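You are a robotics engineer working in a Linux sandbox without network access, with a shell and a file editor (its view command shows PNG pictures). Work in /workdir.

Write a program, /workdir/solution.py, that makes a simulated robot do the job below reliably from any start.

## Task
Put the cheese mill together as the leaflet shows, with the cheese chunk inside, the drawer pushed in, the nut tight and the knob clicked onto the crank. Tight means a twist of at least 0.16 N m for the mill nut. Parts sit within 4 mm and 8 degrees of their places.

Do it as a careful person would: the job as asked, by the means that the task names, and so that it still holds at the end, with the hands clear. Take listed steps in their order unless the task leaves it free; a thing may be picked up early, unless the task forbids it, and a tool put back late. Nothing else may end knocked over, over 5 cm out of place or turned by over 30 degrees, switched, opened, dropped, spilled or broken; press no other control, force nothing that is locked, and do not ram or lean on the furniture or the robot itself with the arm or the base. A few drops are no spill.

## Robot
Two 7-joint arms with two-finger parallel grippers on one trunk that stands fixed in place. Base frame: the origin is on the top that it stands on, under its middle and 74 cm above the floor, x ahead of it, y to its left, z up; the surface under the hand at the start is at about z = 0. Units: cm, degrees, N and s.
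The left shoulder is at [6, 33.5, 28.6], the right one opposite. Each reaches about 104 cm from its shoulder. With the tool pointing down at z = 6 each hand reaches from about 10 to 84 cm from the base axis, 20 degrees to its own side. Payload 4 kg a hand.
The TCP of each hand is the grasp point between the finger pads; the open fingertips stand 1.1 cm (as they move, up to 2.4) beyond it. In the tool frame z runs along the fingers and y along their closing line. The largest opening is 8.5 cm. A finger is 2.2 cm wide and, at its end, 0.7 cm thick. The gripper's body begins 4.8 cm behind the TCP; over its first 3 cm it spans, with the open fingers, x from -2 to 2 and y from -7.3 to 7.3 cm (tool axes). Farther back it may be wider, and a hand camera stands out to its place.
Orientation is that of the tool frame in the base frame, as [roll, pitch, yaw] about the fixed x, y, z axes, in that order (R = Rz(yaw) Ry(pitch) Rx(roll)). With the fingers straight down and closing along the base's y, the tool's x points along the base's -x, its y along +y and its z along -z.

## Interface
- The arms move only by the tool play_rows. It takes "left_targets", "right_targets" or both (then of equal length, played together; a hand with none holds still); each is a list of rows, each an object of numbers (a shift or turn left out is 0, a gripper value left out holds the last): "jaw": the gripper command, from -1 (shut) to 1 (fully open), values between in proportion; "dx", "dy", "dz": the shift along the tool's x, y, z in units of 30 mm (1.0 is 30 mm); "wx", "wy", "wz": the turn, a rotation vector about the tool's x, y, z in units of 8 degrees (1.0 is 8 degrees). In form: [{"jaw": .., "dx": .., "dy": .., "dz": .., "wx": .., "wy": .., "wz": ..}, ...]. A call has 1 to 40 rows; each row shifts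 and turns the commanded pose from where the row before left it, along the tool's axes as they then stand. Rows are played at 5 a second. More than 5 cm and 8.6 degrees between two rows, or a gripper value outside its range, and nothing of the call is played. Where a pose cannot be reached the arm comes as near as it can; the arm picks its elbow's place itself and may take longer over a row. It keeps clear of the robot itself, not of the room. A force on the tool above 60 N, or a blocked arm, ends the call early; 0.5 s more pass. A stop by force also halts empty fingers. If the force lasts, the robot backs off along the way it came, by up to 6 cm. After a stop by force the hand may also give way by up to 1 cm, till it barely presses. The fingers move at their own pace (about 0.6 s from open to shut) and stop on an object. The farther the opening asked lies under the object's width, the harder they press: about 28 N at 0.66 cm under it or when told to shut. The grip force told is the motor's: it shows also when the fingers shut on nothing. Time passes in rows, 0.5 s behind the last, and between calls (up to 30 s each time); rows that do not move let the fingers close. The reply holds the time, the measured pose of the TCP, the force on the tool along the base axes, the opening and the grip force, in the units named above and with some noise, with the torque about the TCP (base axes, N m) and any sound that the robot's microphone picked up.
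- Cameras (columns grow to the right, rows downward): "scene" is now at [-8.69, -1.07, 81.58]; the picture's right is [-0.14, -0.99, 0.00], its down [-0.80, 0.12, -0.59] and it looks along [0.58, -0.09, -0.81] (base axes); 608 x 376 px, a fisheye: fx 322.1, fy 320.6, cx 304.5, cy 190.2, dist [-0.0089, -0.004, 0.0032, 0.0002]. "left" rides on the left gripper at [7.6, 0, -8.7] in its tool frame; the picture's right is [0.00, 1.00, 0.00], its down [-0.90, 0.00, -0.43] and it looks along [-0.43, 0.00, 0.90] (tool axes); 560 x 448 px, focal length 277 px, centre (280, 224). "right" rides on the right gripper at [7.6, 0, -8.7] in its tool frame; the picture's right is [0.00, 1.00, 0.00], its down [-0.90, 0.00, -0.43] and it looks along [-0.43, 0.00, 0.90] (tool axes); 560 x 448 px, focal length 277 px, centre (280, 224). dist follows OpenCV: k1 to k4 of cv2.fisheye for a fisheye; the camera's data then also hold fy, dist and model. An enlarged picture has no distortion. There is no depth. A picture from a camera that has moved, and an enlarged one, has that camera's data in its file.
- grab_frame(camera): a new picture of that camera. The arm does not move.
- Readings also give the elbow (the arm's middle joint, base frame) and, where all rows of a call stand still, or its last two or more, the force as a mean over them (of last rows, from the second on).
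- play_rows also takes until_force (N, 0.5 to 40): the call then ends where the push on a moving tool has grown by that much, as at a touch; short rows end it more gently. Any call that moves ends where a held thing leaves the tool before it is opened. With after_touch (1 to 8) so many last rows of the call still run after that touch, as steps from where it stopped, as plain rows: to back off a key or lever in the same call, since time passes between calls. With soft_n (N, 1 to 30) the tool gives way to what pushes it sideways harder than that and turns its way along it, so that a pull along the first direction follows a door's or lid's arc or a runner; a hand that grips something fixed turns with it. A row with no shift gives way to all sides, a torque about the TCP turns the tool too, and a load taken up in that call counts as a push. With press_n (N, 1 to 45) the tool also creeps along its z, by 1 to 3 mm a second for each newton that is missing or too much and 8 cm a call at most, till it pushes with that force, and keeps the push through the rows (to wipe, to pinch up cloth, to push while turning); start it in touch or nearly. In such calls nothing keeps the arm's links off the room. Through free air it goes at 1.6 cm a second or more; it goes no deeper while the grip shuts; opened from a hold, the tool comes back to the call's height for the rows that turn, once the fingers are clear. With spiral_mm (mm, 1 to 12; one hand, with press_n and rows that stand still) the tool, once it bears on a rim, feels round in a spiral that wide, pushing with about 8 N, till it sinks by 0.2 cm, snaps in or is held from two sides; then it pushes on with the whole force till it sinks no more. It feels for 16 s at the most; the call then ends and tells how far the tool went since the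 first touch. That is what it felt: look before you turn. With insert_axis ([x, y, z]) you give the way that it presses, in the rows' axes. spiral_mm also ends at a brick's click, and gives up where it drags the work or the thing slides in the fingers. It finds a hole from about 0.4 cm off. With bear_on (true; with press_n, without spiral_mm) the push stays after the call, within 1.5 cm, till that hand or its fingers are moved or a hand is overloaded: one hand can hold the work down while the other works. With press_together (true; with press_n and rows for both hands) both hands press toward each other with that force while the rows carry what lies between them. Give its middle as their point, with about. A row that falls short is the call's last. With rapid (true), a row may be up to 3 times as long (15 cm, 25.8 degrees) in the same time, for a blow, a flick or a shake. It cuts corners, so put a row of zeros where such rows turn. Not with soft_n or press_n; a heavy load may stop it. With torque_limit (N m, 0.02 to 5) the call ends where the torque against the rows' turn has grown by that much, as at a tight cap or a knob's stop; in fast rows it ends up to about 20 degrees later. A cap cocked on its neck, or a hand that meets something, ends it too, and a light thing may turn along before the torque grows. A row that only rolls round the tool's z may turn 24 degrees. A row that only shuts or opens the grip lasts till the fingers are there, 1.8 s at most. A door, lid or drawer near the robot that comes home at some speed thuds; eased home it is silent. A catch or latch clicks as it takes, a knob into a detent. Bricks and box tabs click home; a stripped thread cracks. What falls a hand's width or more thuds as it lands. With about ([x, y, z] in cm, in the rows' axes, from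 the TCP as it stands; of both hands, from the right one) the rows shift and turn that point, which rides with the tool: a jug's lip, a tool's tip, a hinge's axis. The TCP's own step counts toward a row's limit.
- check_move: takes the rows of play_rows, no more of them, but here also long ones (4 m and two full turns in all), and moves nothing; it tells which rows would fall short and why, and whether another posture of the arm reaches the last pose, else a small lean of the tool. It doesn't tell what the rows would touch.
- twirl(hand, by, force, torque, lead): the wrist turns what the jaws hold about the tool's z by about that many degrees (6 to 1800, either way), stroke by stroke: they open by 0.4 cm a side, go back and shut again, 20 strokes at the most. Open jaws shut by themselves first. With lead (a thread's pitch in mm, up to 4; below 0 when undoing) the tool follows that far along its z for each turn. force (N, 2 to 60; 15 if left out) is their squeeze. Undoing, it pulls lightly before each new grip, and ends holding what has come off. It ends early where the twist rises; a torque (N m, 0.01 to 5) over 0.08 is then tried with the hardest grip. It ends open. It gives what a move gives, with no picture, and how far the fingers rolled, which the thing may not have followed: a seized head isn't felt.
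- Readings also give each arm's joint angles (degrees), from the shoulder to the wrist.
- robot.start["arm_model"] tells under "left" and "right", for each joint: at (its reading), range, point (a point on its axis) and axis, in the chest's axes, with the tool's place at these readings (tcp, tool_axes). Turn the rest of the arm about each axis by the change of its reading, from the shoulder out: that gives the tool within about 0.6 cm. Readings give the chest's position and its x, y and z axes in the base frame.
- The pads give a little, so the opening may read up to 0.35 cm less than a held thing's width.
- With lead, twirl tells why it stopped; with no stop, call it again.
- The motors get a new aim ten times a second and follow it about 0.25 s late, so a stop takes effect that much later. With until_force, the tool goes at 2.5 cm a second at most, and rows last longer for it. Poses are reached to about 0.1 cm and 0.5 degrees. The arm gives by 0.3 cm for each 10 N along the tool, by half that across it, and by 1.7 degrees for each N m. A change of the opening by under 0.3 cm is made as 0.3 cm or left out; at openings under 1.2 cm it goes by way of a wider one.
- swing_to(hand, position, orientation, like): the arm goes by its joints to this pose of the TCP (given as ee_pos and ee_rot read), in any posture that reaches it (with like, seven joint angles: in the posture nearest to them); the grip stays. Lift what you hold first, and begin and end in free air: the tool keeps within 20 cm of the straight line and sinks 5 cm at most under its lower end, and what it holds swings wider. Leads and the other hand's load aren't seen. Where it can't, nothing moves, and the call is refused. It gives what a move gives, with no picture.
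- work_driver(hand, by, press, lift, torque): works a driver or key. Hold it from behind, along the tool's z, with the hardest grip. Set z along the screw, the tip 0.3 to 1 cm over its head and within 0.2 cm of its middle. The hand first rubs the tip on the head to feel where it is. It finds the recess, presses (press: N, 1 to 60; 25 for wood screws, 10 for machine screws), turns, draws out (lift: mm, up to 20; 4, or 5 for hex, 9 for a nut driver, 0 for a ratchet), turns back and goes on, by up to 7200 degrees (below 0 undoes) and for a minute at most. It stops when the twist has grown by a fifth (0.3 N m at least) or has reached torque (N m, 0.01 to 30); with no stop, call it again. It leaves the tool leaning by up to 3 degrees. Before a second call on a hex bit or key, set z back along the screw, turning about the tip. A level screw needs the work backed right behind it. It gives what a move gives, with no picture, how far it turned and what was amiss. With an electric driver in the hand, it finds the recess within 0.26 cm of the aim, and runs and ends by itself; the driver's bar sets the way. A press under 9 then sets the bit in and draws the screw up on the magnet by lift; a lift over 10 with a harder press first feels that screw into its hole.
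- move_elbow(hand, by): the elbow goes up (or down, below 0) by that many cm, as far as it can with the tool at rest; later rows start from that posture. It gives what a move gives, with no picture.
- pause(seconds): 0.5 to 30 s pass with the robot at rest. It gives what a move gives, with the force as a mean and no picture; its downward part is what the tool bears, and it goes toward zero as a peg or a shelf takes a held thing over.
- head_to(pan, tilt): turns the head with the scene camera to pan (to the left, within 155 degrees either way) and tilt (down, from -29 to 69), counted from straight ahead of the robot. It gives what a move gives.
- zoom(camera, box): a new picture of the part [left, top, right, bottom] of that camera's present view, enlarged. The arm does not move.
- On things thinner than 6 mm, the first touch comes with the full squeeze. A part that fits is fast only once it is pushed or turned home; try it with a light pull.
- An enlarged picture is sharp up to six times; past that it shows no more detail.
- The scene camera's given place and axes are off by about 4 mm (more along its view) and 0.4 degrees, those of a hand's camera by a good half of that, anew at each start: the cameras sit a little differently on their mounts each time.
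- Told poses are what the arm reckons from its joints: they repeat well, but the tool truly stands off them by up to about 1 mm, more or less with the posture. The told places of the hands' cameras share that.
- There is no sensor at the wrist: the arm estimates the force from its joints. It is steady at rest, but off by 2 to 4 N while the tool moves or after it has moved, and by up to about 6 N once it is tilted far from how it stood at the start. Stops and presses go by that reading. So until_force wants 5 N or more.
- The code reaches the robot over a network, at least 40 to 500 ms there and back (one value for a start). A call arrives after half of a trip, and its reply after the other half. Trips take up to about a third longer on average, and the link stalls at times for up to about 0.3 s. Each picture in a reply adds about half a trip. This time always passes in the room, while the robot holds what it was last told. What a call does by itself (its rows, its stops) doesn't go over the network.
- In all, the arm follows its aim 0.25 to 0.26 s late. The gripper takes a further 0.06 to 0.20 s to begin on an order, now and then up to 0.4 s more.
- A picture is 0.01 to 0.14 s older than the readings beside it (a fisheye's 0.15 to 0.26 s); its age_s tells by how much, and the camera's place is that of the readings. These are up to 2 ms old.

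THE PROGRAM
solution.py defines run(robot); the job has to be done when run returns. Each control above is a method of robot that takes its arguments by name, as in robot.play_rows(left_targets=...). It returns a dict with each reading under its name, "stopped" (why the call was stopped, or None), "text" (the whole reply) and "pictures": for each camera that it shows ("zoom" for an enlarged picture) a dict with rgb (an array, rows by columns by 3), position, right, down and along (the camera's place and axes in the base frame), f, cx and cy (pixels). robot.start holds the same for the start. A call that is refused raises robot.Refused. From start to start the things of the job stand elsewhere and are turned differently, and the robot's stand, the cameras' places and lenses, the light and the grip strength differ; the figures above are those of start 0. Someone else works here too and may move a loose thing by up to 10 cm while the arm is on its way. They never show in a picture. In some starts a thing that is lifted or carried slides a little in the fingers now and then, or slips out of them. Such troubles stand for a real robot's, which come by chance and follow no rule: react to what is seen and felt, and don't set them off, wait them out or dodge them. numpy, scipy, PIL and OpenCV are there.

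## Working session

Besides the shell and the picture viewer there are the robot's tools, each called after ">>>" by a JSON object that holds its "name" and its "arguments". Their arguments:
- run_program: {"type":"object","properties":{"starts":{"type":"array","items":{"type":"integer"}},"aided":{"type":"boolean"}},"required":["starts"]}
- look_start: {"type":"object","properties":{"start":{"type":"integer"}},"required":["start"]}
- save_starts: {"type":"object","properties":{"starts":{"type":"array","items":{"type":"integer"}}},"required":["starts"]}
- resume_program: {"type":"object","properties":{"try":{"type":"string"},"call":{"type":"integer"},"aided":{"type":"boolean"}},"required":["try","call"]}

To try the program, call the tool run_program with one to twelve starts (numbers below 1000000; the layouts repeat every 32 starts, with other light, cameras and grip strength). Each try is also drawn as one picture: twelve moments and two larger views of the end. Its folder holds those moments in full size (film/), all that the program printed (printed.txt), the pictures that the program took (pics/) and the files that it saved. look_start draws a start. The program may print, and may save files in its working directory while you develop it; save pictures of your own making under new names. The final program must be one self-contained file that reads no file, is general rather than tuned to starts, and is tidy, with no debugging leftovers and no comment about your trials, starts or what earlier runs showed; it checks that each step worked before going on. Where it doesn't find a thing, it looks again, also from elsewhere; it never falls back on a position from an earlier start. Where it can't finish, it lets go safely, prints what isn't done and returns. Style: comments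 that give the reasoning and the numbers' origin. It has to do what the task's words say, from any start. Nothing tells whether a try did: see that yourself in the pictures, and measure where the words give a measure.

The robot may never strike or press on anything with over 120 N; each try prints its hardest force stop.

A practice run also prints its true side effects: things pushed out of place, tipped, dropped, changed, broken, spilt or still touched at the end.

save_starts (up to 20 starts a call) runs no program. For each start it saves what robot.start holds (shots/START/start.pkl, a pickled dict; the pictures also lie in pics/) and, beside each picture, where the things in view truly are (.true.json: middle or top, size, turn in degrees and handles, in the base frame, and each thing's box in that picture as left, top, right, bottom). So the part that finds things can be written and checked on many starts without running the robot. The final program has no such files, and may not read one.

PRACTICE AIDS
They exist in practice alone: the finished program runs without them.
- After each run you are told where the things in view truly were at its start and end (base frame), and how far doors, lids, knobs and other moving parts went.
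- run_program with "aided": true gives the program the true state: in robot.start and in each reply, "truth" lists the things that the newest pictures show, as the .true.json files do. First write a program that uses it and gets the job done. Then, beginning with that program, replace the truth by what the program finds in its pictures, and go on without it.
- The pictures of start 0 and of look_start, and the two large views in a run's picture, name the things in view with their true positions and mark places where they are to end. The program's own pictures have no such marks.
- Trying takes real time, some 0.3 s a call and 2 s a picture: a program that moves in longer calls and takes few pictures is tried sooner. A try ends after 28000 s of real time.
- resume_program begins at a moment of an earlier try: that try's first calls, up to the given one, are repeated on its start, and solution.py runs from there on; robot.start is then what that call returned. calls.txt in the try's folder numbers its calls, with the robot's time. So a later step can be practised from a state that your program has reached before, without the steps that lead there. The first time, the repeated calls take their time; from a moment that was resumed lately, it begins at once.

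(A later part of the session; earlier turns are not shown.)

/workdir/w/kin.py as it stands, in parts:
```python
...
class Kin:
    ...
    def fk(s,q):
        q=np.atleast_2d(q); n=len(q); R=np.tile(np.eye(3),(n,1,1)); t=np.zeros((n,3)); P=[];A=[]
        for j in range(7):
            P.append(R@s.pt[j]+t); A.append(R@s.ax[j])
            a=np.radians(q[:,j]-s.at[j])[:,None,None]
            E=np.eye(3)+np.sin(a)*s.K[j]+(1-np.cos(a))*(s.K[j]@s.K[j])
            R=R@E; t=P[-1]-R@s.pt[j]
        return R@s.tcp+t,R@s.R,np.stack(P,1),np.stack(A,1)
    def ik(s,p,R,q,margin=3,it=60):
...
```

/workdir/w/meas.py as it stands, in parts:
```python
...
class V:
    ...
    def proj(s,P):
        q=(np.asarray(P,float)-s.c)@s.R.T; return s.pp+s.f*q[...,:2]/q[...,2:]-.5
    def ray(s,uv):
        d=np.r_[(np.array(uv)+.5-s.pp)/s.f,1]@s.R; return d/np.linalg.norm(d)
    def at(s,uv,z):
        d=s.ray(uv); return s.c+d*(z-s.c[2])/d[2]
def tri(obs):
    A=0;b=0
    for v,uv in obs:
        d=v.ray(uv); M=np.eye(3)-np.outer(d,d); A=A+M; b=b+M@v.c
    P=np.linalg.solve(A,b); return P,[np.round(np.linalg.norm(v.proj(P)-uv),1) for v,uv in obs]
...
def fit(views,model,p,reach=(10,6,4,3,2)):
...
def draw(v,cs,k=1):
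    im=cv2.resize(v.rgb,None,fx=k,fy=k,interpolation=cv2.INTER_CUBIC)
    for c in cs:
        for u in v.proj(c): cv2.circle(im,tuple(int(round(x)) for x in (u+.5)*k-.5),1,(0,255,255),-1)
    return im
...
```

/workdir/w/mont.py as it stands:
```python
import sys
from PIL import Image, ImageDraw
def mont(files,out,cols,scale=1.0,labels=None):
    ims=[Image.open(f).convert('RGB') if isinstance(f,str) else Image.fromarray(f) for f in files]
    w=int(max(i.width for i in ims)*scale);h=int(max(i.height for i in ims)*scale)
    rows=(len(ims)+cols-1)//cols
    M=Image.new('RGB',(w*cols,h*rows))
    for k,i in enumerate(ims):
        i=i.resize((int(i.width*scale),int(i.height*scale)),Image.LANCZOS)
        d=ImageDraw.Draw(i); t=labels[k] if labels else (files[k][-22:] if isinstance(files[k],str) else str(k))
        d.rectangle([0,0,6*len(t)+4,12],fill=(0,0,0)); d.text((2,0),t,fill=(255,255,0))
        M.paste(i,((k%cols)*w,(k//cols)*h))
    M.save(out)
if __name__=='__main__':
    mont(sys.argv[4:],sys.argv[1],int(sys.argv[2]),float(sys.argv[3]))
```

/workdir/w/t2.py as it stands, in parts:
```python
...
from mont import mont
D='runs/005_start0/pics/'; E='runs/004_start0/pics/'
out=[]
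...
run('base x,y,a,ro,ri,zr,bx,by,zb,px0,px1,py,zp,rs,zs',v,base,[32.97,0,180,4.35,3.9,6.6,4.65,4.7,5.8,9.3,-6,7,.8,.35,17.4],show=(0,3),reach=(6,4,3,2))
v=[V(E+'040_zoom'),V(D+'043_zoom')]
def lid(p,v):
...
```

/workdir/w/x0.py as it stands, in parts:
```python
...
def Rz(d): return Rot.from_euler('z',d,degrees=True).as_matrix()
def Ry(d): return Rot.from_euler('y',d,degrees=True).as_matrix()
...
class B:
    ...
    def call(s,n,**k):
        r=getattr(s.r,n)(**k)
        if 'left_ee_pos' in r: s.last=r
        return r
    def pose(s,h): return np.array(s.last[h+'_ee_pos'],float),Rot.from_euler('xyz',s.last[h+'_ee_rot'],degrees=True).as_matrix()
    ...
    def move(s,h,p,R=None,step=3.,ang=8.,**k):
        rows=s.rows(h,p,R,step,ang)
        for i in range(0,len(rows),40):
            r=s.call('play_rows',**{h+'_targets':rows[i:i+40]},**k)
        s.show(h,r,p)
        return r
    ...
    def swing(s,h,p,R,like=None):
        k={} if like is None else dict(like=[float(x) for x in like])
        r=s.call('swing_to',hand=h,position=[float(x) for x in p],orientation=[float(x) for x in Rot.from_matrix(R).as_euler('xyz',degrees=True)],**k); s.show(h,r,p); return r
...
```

View /workdir/w/m1.png

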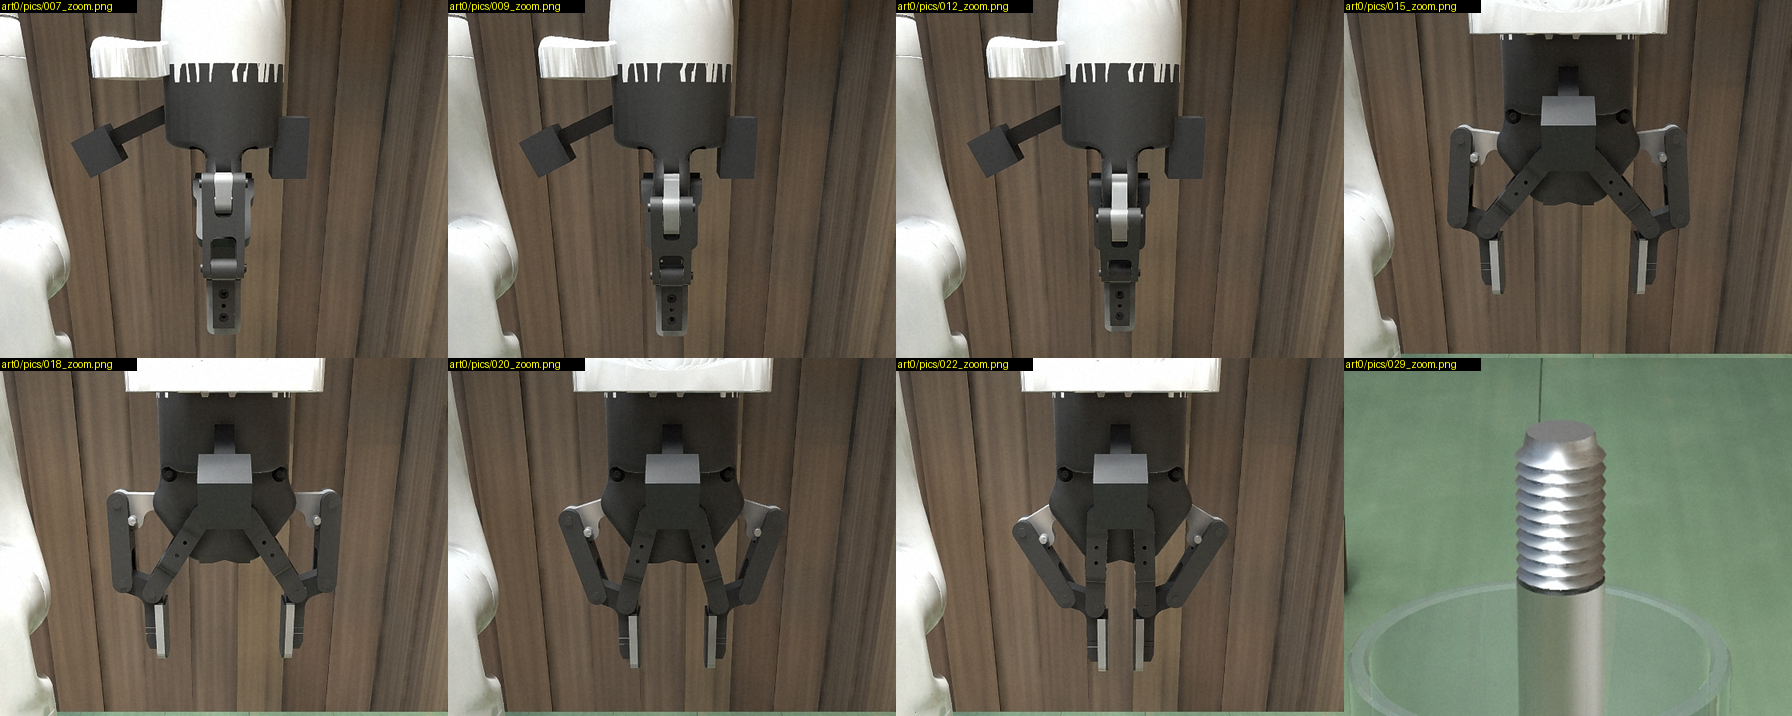

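View /workdir/w/m2.png

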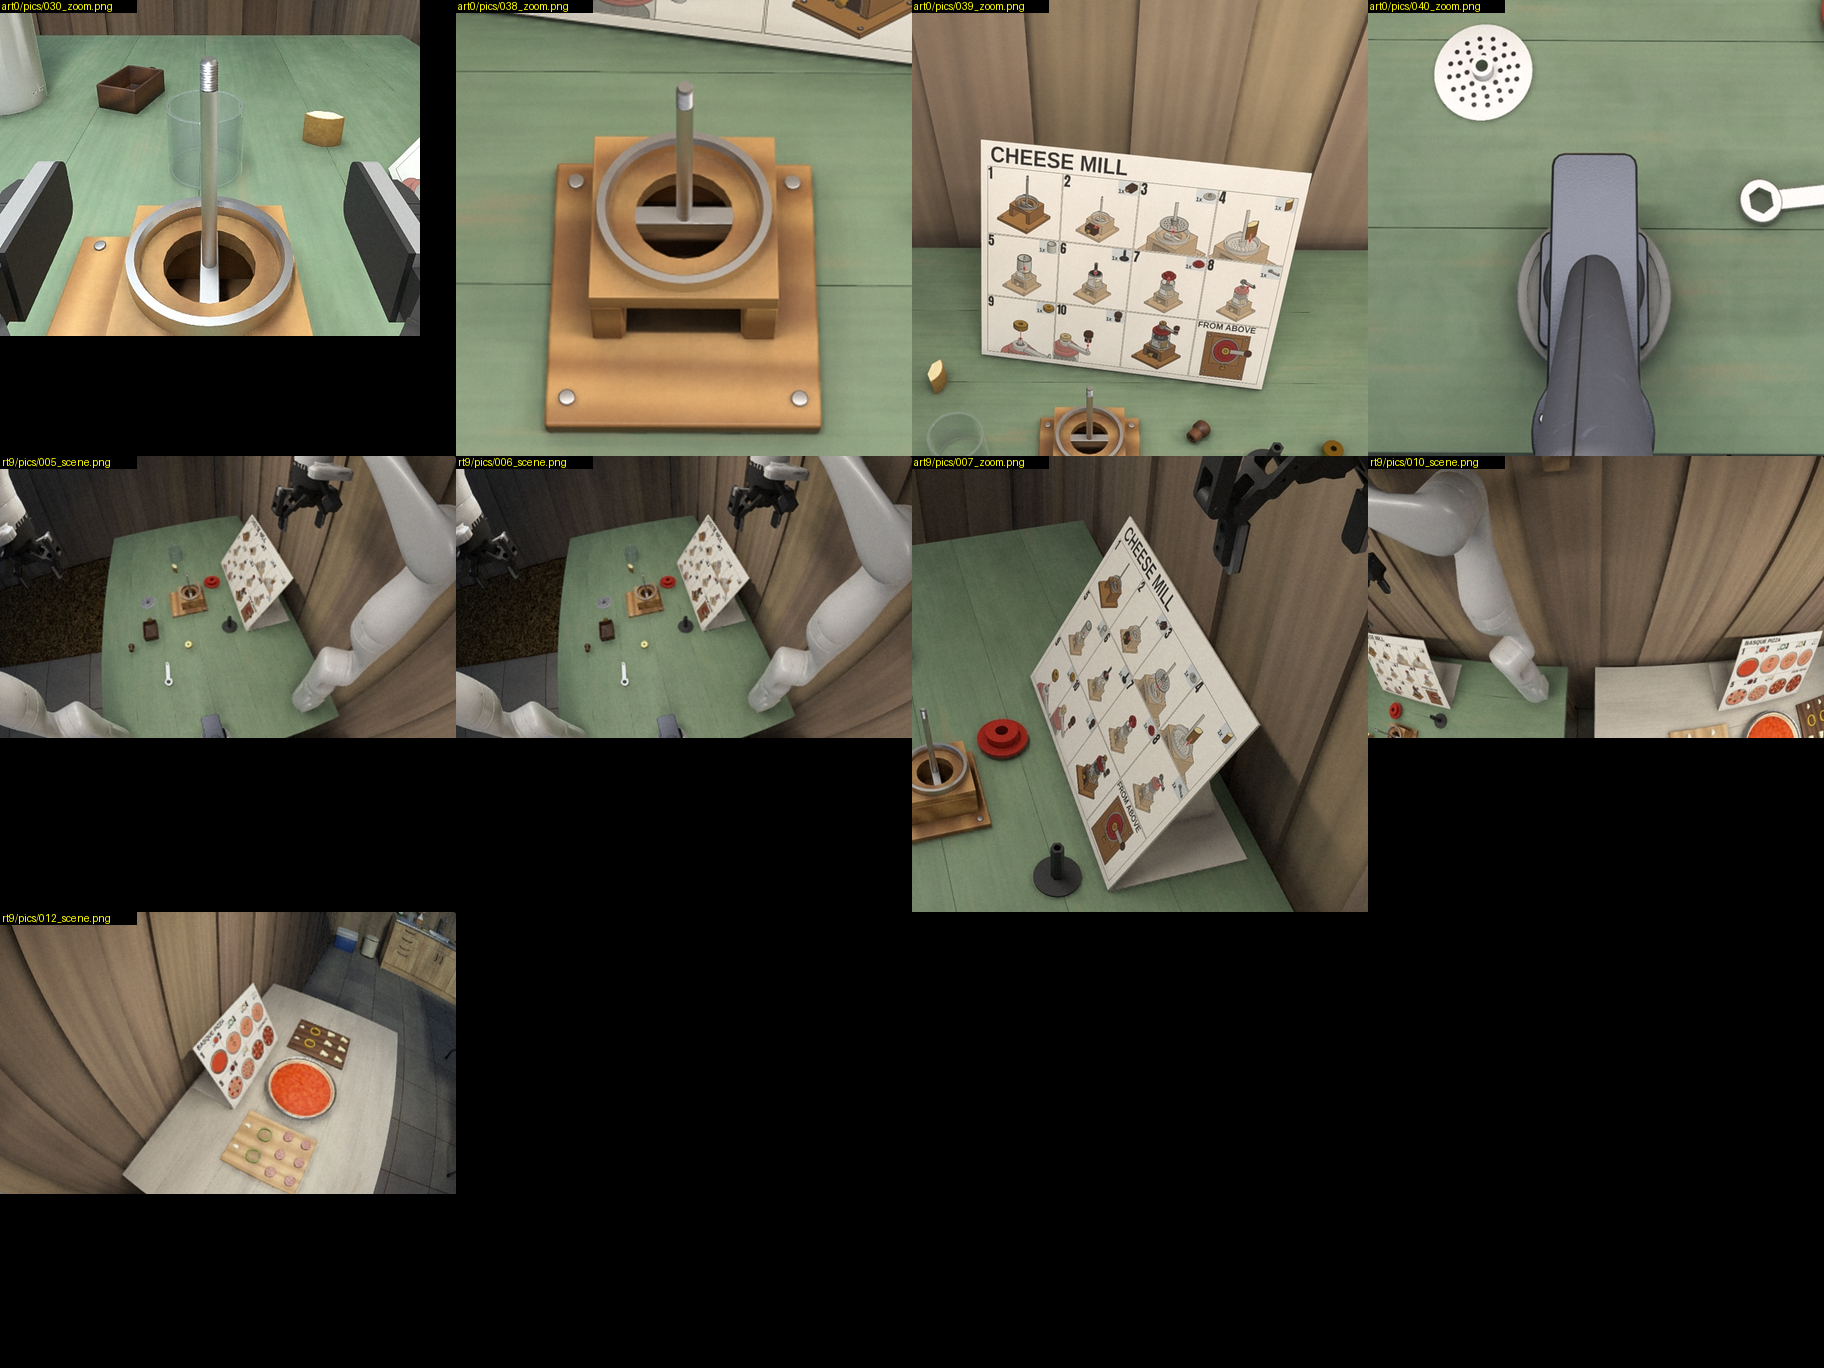

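```bash
cd /workdir; cat > w/t3.py <<'E'
import sys; sys.path.insert(0,'w')
from meas import *
from mont import mont
D='runs/006_start0/pics/'
def onplane(v,uv,n,d):
    r=v.ray(uv); return v.c+r*(d-np.dot(n,v.c))/np.dot(n,r)
v=V(D+'007_zoom')
for nm,uv,y in (('cam left',(72,145),14.5),('cam bottom',(93,178),14.5),('cam right',(127,158),14.5),('cam top',(106,124),14.5),('box bot right',(306,178),14.5),('box top',(308,118),14.5),('box bot left',(272,178),14.5),('vision bl',(92,77),13),('vision tl',(92,40),13),('body l',(166,140),16),('body r',(281,140),16),('bracket',(165,112),16),('tip l',(207,333),11.7),('tip r',(240,333),11.7),('knuckle l',(194,235),12),('knuckle r',(254,235),12)):
    P=onplane(v,np.array(uv)/.8,[0,1,0],y)-[27.99,16,32.08]; print(nm,'x %.2f z %.2f'%(-P[0],-P[2]))
for f,w,x0,y0,pts in (('015',8.5,1344,0,((1504,293),(1482,286),(1502,240),(1448,222),(1451,128),(1568,204),(1470,32))),('018',7.4,0,358,((168,657),(147,650),(166,604),(112,590),(108,495))),('020',4.2,448,358,((638,667),(618,660),(637,616),(590,600),(560,515))),('022',1.6,896,358,((1108,670),(1088,660),(1107,619),(1060,605),(1013,525)))):
    v=V(D+f+'_zoom'); print(w,[tuple(np.round((onplane(v,(np.array(p)-[x0,y0])/.8,[0,1,0],15.96-1.1)-[28.04,0,31.92])[[0,2]]*-1,2).tolist()) for p in pts])
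v=V(D+'029_zoom'); print('thread',[onplane(v,(np.array(p)-[1344,358])/.8,[0,1,0],0) for p in ((1525,430),(1595,430),(1516,456),(1516,576),(1516,582))])
v=V(D+'038_zoom'); M=lambda p:(np.array(p)-[456,0])/.75
print('slot',[onplane(v,M(p),[1,0,0],28.29) for p in ((590,298),(778,298),(592,308),(627,308),(741,308),(628,338),(741,338),(595,338))])
print('axis',v.at(M((685,88)),17.33))
v=V(D+'039_zoom'); M=lambda p:(np.array(p)-[912,0])/.75
print('leaflet',[v.at(M(p),z) for p,z in (((982,353),0.2),((1262,389),0.2),((981,140),26.5),((1311,174),26.5))],'edge',v.at(M((930,248)),0),v.at(M((1350,251)),0))
v=V(D+'040_zoom'); M=lambda p:(np.array(p)-[1368,0])/.75
v2=V('runs/005_start0/pics/064_zoom'); M2=lambda p:(np.array(p)-[0,672])/.75
print('bracket',tri([(v,M((1553,156))),(v2,M2((243,893)))]),tri([(v,M((1637,156))),(v2,M2((208,899)))]), v.at(M((1518,295)),3),v.at(M((1670,295)),3), tri([(v,M((1594,255))),(v2,M2((210,868)))]))
print('pole top', onplane(v2,M2((183,675)),[0,1,0],0),onplane(v2,M2((207,675)),[0,1,0],0))
v=V('runs/006_start9/pics/007_zoom'); M=lambda p:(np.array(p)-[912,456])/.75
print('leaflet9',[v.at(M(p),z) for p,z in (((1031,677),0.2),((1108,890),0.2),((1130,516),26.5),((1259,727),26.5),((1246,858),0))],'edge',[v.at(M(p),0) for p in ((1084,521),(1292,910),(915,541))])
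# knob and cheese, rectified
def rect(v,c,z,half,ang=0,n=500):
    g=np.linspace(-half,half,n); X,Y=np.meshgrid(g,-g); a=np.radians(ang)
    P=np.stack([c[0]+X*np.cos(a)-Y*np.sin(a),c[1]+X*np.sin(a)+Y*np.cos(a),X*0+z],-1); uv=v.proj(P).astype(np.float32)
    im=cv2.remap(v.rgb,uv[...,0],uv[...,1],cv2.INTER_LINEAR)
    for t in np.arange(-half,half+.01,.5):
        k=int((t+half)/2/half*(n-1)); im[k,::3]=255; im[::3,k]=255
    return im
E='runs/004_start0/pics/'
mont([rect(V(E+'005_zoom'),(45.3,22.1),3.4,2.5,-104),rect(V(E+'036_zoom'),(36.5,-15.2),1.2,2.5,44),V('runs/005_start0/pics/036_zoom').rgb[20:200,380:560].repeat(3,0).repeat(3,1)],'w/m1.png',3)
E
python3 w/t3.py
```

```text
cam left x 9.48 z -10.28
cam bottom x 8.39 z -8.28
cam right x 6.11 z -9.50
cam top x 7.24 z -11.49
box bot right x -5.27 z -8.27
box top x -5.16 z -11.83
box bot left x -3.09 z -8.28
vision bl x 7.49 z -14.06
vision tl x 7.29 z -15.89
body l x 3.75 z -10.44
body r x -3.71 z -10.44
bracket x 3.74 z -12.11
tip l x 1.14 z 1.36
tip r x -1.07 z 1.37
knuckle l x 1.86 z -5.22
knuckle r x -1.88 z -5.21
8.5 [(4.18, 0.94), (5.57, 0.45), (4.14, -2.61), (7.39, -3.75), (6.73, -9.25), (0.05, -4.86), (5.29, -14.17)]
7.4 [(3.68, 1.36), (5.02, 0.87), (3.66, -2.22), (6.95, -3.12), (6.72, -8.75)]
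4.2 [(2.27, 2.07), (3.56, 1.57), (2.25, -1.44), (5.14, -2.48), (6.58, -7.63)]
1.6 [(0.84, 2.28), (2.13, 1.57), (0.87, -1.24), (3.79, -2.16), (6.33, -7.06)]
thread [array([32.629,  0.   , 17.504]), array([33.236,  0.   , 17.503]), array([32.548,  0.   , 17.265]), array([32.534,  0.   , 16.122]), array([32.533,  0.   , 16.064])]
slot [array([28.29 ,  4.746,  4.457]), array([28.29 , -4.641,  4.434]), array([28.29 ,  4.701,  3.315]), array([28.29 ,  2.934,  3.31 ]), array([28.29 , -2.825,  3.296]), array([28.29 ,  2.989, -0.281]), array([28.29 , -2.925, -0.296]), array([28.29 ,  4.716, -0.276])]
axis [32.36  -0.007 17.33 ]
leaflet [array([49.93 , 16.221,  0.2  ]), array([ 43.389, -25.254,   0.2  ]), array([64.041, 13.752, 26.5  ]), array([ 57.583, -27.158,  26.5  ])] edge [71.851 26.758  0.   ] [ 71.079 -43.702   0.   ]
bracket (array([6.842, 2.667, 9.608]), [np.float64(3.0), np.float64(1.3)]) (array([ 6.715, -2.632, 10.261]), [np.float64(2.4), np.float64(1.1)]) [-0.513  5.18   3.   ] [-0.525 -4.775  3.   ] (array([ 0.827, -0.065, 10.156]), [np.float64(5.8), np.float64(2.2)])
pole top [-11.023   0.     35.112] [-1.095  0.    35.096]
leaflet9 [array([ 81.724, -22.563,   0.2  ]), array([ 39.463, -22.282,   0.2  ]), array([ 81.875, -37.509,  26.5  ]), array([ 39.011, -37.117,  26.5  ]), array([ 39.584, -41.631,   0.   ])] edge [array([125.565, -44.67 ,   0.   ]), array([ 30.736, -43.909,  -0.   ]), array([127.147, -10.03 ,   0.   ])]
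```

View /workdir/w/m1.png

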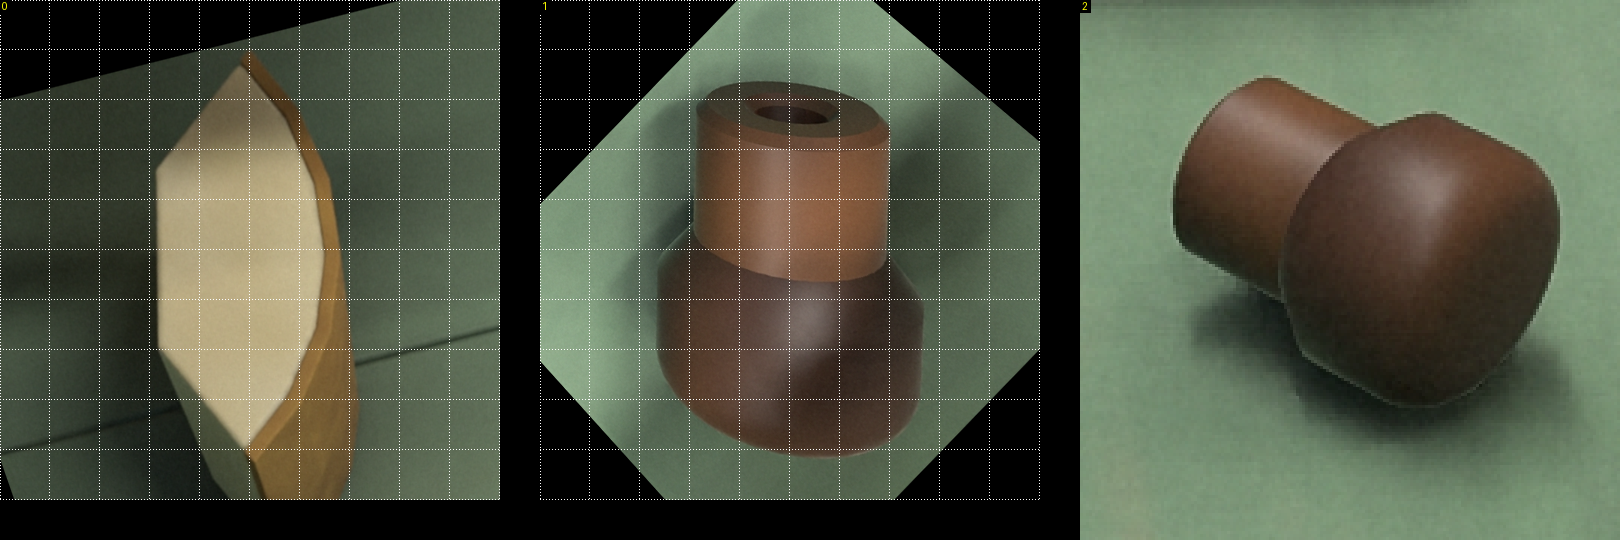

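```bash
cd /workdir
cat > w/t4.py <<'E'
import sys,re,pickle; sys.path.insert(0,'w')
from meas import *
from kin import *
from mont import mont
from scipy.spatial import ConvexHull
s=pickle.load(open('shots/0/start.pkl','rb'))
K={h:Kin(s['arm_model'][h],np.array(s['chest position'])) for h in ('left','right')}
last={}
for l in open('runs/004_start0/printed.txt'):
    m=re.match(r'(left|right) t .* q (\[.*?\])',l)
    if not m: continue
    h=m[1]; q=np.array(eval(m[2])); k=K[h]
    if h in last:
        q0=last[h]; p0,R0,_,_=k.fk(q0); p1,R1,P1,_=k.fk(q); x=q0.copy()
        for t in np.linspace(0,1,30): x=k.ik(p0[0]+(p1[0]-p0[0])*t,R1[0],x,0,4)[0][0]
        print(h,np.round(p1[0]),'true',q,'minnorm',np.round(x),'elbow diff',np.round(P1[0,3]-k.fk(x)[2][0,3],1))
    last[h]=q
views=[V('runs/004_start0/pics/036_zoom'),V('runs/005_start0/pics/036_zoom'),V('runs/005_start0/pics/058_zoom')]
def knob(p,v):
    x,y,z,a,t,rn,zn,z1,z2,r2,r3,r4=p; ax=np.array([np.cos(np.radians(a))*np.cos(np.radians(t)),np.sin(np.radians(a))*np.cos(np.radians(t)),np.sin(np.radians(t))])
    u=np.cross([0,0,1],ax); u/=np.linalg.norm(u); w=np.cross(ax,u); o=np.array([x,y,z]); th=np.linspace(0,2*np.pi,73)
    ring=lambda r,h:o+ax*h+r*(np.cos(th)[:,None]*u+np.sin(th)[:,None]*w)
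    def sil(prof,ths):
        P=np.vstack([ring(r,h) for r,h in prof]); uv=v.proj(P); H=ConvexHull(uv).vertices; c=v.proj(o+ax*np.mean([h for r,h in prof]))
        an=np.arctan2(*(uv[H]-c).T[::-1]); i=np.argsort(an); Q=P[H][i]; an=an[i]; out=[]
        for g in ths:
            j=np.searchsorted(an,g)%len(an); A,B=uv[H][i][j-1]-c,uv[H][i][j]-c; d=np.array([np.cos(g),np.sin(g)]); cr=lambda a,b:a[0]*b[1]-a[1]*b[0]
            f=cr(A,d)/cr(A-B,d); out.append(Q[j-1]+f*(Q[j]-Q[j-1]))
        return np.array(out)
    d=v.proj(o+ax*3)-v.proj(o); g=np.arctan2(d[1],d[0]); W=lambda a:(a+np.pi)%(2*np.pi)-np.pi
    return [sil([(rn,zn),(1.25,z1),(r2,z2),(r3,2.9),(r4,3.1)],W(g+np.linspace(-2.1,2.1,60))),sil([(rn-.1,0),(rn,.1),(rn,zn)],W(g+np.pi+np.linspace(-1.1,1.1,30)))]
p,r=fit(views,knob,[35.45,-16.25,1.35,44,-5,.9,1.3,1.8,2.5,1.2,.95,.5],reach=(25,14,8,5,3,2)); print('knob x,y,z,a,t,rn,zn,z1,z2,r2,r3,r4',p,r)
mont([draw(v,knob(p,v)) for v in views],'w/m1.png',3)
E
python3 w/t4.py
```

```text
left [45. 22. 16.] true [ -5.1  26.7 -28.4 105.8  15.7  51.7 149.4] minnorm [ -5.  27. -28. 106.  16.  52. 150.] elbow diff [ 0.   0.1 -0. ]
left [45. 22.  7.] true [ -1.4  35.3 -23.9 111.5  22.5  37.7 143.4] minnorm [ -1.  35. -23. 112.  22.  38. 144.] elbow diff [ 0.1  0.2 -0. ]
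left [45. 22. 16.] true [ -6.2  26.6 -30.  106.   16.6  51.6 148.5] minnorm [ -6.  26. -29. 106.  16.  51. 149.] elbow diff [ 0.1  0.2 -0. ]
left [32. 17. 16.] true [  2.7  15.3 -33.3 123.3  12.3  44.3 136.1] minnorm [  2.  15. -34. 123.  13.  44. 136.] elbow diff [-0.1 -0.2  0. ]
left [32. 17. 11.] true [  7.   22.2 -29.6 127.3  18.9  34.8 129.5] minnorm [  7.  22. -29. 127.  19.  35. 130.] elbow diff [ 0.1  0.1 -0. ]
left [33. 17. 16.] true [  1.7  15.7 -34.3 122.8  12.5  44.8 136. ] minnorm [  2.  16. -34. 123.  12.  45. 136.] elbow diff [ 0.1  0.1 -0. ]
left [23. 34. 16.] true [ 37.3  -8.3  38.6 144.8   7.5  42.  175.4] minnorm [-12.  -5.  -6. 144.  -1.  42. 175.] elbow diff [-0.2  4.3 -0.2]
left [23. 35. 16.] true [ 37.2  -7.5  38.8 145.1   7.2  41.1 175.9] minnorm [ 40.  -8.  41. 145.   8.  41. 175.] elbow diff [-0.  -0.3  0. ]
left [23. 34. 16.] true [ 37.2  -8.2  38.3 144.7   7.6  42.1 175.2] minnorm [ 39.  -8.  40. 145.   8.  42. 174.] elbow diff [-0.  -0.3  0. ]
left [16.  8. 16.] true [ 40.8   9.6 -30.8 129.6   7.2  42.6 103.4] minnorm [ 66.   8.  -3. 130.   1.  42. 111.] elbow diff [ 2.7  0.9 -0.2]
left [16.  8.  6.] true [ 53.8  26.5 -18.1 138.4  25.8  18.1  85.1] minnorm [ 55.  26. -17. 138.  24.  18.  86.] elbow diff [ 0.2  0.1 -0. ]
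left [16.  8. 16.] true [ 37.4   9.8 -34.3 129.9   8.4  42.1 102.4] minnorm [ 39.  10. -32. 130.   8.  42. 103.] elbow diff [ 0.2  0.1 -0. ]
left [35. 35. 35.] true [ 60.1  -8.1  56.6 102.4   6.8  82.1 175.4] minnorm [  7.  -3.  10. 101.   1.  82. 175.] elbow diff [ 0.1  4.3 -0.3]
right [ 34. -34.   5.] true [-42.3  41.8 -58.1 135.1  63.7  39.  114.5] minnorm [-42.  42. -58. 135.  64.  39. 114.] elbow diff [-0.   0.2  0.1]
right [ 34. -34.  16.] true [-60.1  31.9 -81.4 126.6  39.6  55.1 135.1] minnorm [-60.  32. -82. 127.  40.  55. 135.] elbow diff [-0.1  0.2  0.1]
right [ 31. -24.  16.] true [-40.1  27.3 -78.4 128.3  34.9  51.9 119.5] minnorm [-40.  27. -78. 128.  35.  52. 120.] elbow diff [ 0.1 -0.1 -0. ]
right [ 31. -24.  11.] true [-29.6  31.8 -65.5 133.8  45.9  41.6 110.1] minnorm [-30.  32. -66. 134.  46.  42. 110.] elbow diff [-0.  0.  0.]
right [ 31. -24.  16.] true [-41.5  26.7 -79.1 129.   34.6  50.8 120.1] minnorm [-42.  27. -79. 129.  35.  51. 120.] elbow diff [-0.  0.  0.]
right [ 36. -15.  16.] true [-15.4  34.  -66.5 114.6  37.8  57.2 110. ] minnorm [-15.  34. -67. 115.  38.  57. 110.] elbow diff [-0.  0.  0.]
right [ 37. -15.   7.] true [ -6.7  42.3 -53.5 121.3  51.6  43.4  99. ] minnorm [ -7.  42. -54. 121.  52.  43.  99.] elbow diff [-0.  0.  0.]
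right [ 36. -15.  16.] true [-16.2  33.4 -66.6 115.1  37.4  56.3 110.6] minnorm [-16.  34. -67. 115.  38.  56. 110.] elbow diff [-0.1  0.1  0.1]
right [ 20. -21.  16.] true [-46.6  16.8 -98.5 140.7  24.5  44.2 109.6] minnorm [-46.  17. -99. 141.  25.  44. 109.] elbow diff [-0.1  0.1  0. ]
right [ 20. -21.  12.] true [-25.1  28.8 -86.  145.1  45.3  42.5  83.1] minnorm [-22.  18. -74. 145.  32.  34. 102.] elbow diff [ 6.2 -3.8 -3. ]
right [ 20. -21.  16.] true [ -38.    29.2 -102.6  140.1   36.4   53.1   89.9] minnorm [ -38.   29. -103.  140.   37.   53.   89.] elbow diff [-0.2  0.1  0.1]
right [  7. -15.  16.] true [ -12.9    7.9 -103.6  141.1   12.1   41.3   79.7] minnorm [ -13.    8. -104.  141.   12.   41.   80.] elbow diff [ 0.1  0.  -0. ]
right [  7. -15.  12.] true [ 19.6  26.2 -87.1 144.8  41.1  42.   40.4] minnorm [ 27.  11. -67. 145.  20.  32.  70.] elbow diff [10.1  2.3 -3.3]
right [  7. -15.  16.] true [   6.2   26.7 -103.5  141.2   34.5   50.8   45.4] minnorm [   6.   27. -104.  141.   35.   51.   45.] elbow diff [-0.3 -0.1  0.1]
right [ 20. -20.  28.] true [ -26.    49.4 -131.5  122.7   34.8   93.9   65.1] minnorm [ -26.   49. -131.  123.   35.   94.   65.] elbow diff [ 0.1  0.  -0.1]
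right [31. -3. 28.] true [   2.4   51.9 -101.6   95.    50.7   96.5   76.4] minnorm [   2.   52. -102.   95.   51.   97.   76.] elbow diff [-0. -0.  0.]
knob x,y,z,a,t,rn,zn,z1,z2,r2,r3,r4 [ 35.228 -15.682   1.366  25.4    -6.726   1.12    0.932   1.829   2.357   1.298   0.858   0.   ] 0.3433955893575509
```

View /workdir/w/m1.png

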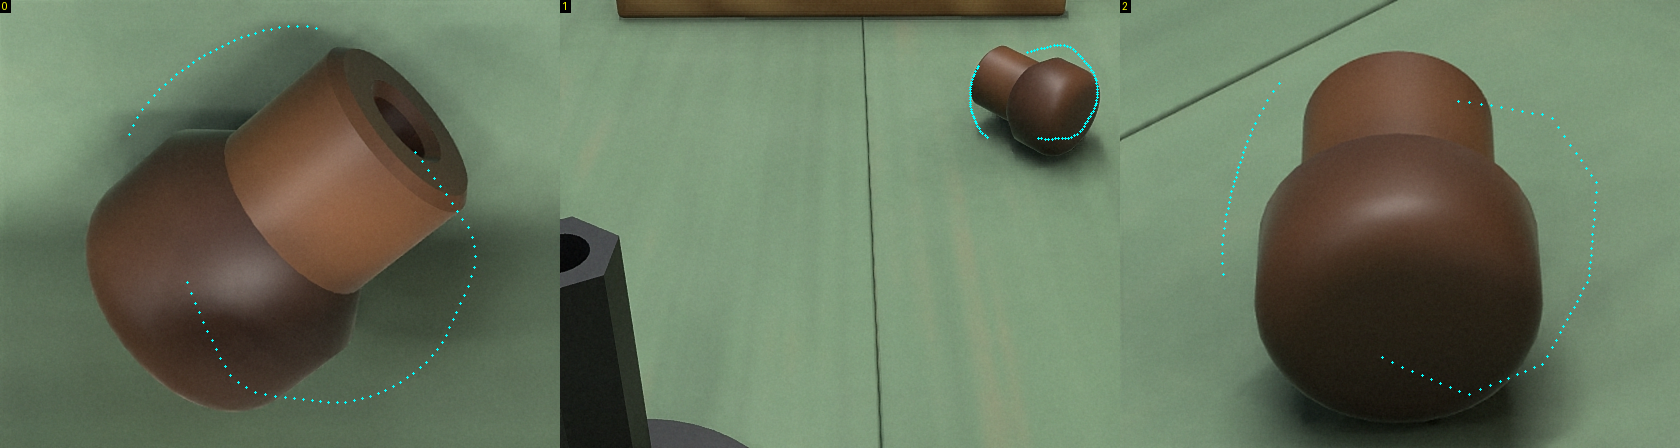

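```bash
cd /workdir
sed -i 's/\[35.45,-16.25,1.35,44,-5,/[35.42,-14.1,1.38,-46,-5,/; s/^        print(h,np.round.*/        pass/' w/t4.py; python3 w/t4.py
```

```text
knob x,y,z,a,t,rn,zn,z1,z2,r2,r3,r4 [ 35.457 -14.171   1.505 -45.909  -8.183   0.868   1.439   1.818   2.629   1.234   1.097   0.5  ] 0.36303605489178953
```

View /workdir/w/m1.png

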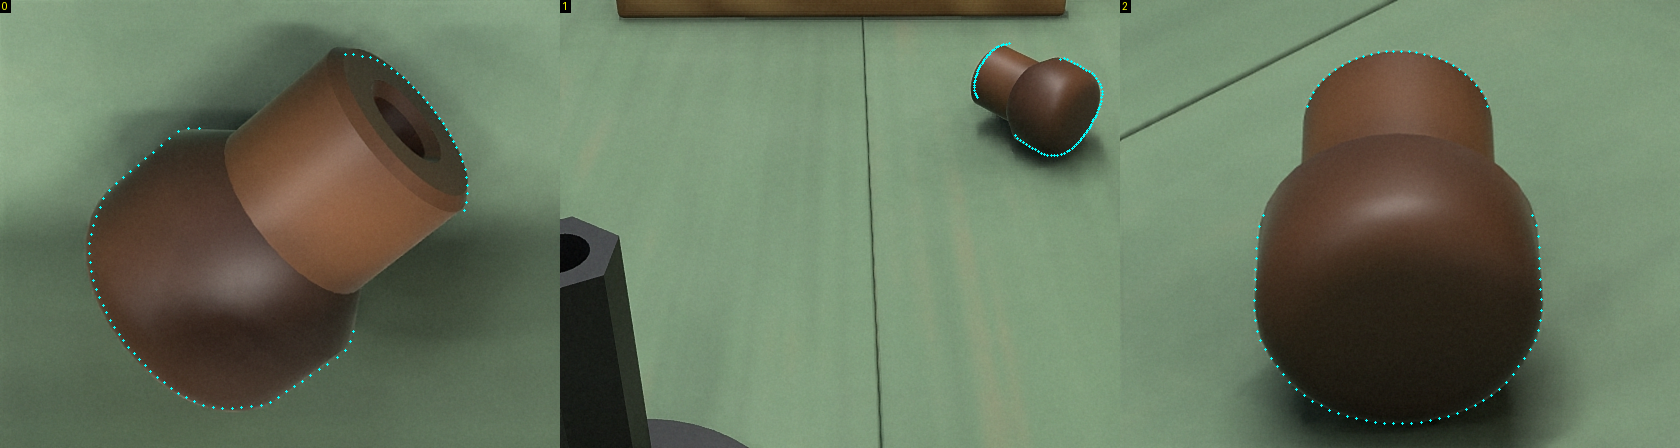

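```bash
cd /workdir
cat > solution.py <<'E'
import sys,pickle; sys.path.insert(0,'/workdir/w')
from x0 import *
from kin import Kin
def run(robot):
    b=B(robot); K={h:Kin(robot.start['arm_model'][h],np.array(robot.start['chest position'])) for h in ('left','right')}
    q=np.array([8,-25,0,75,0,75,0.]); out=[]
    b.show=lambda *a:None
    for h in ('left','right'):
        b.move(h,np.r_[b.pose(h)[0][:2],max(40,b.pose(h)[0][2])]); p,R,_,_=K[h].fk(q); r=b.swing(h,p[0],R[0],q)
    print(r['t'],r['left_joint angles'],r['right_joint angles'])
    r=b.call('head_to',pan=0,tilt=58); out.append(r['pictures'].get('scene') or b.call('grab_frame',camera='scene')['pictures']['scene'])
    for box in ([70,60,370,360],[240,60,540,360],[190,30,420,260]):
        r=b.call('zoom',camera='scene',box=box); out.append(r['pictures']['zoom'])
    pickle.dump(dict(pics=out,truth=b.call('grab_frame',camera='scene')['truth']),open('head.pkl','wb'))
E
```

```text
(no output)
```

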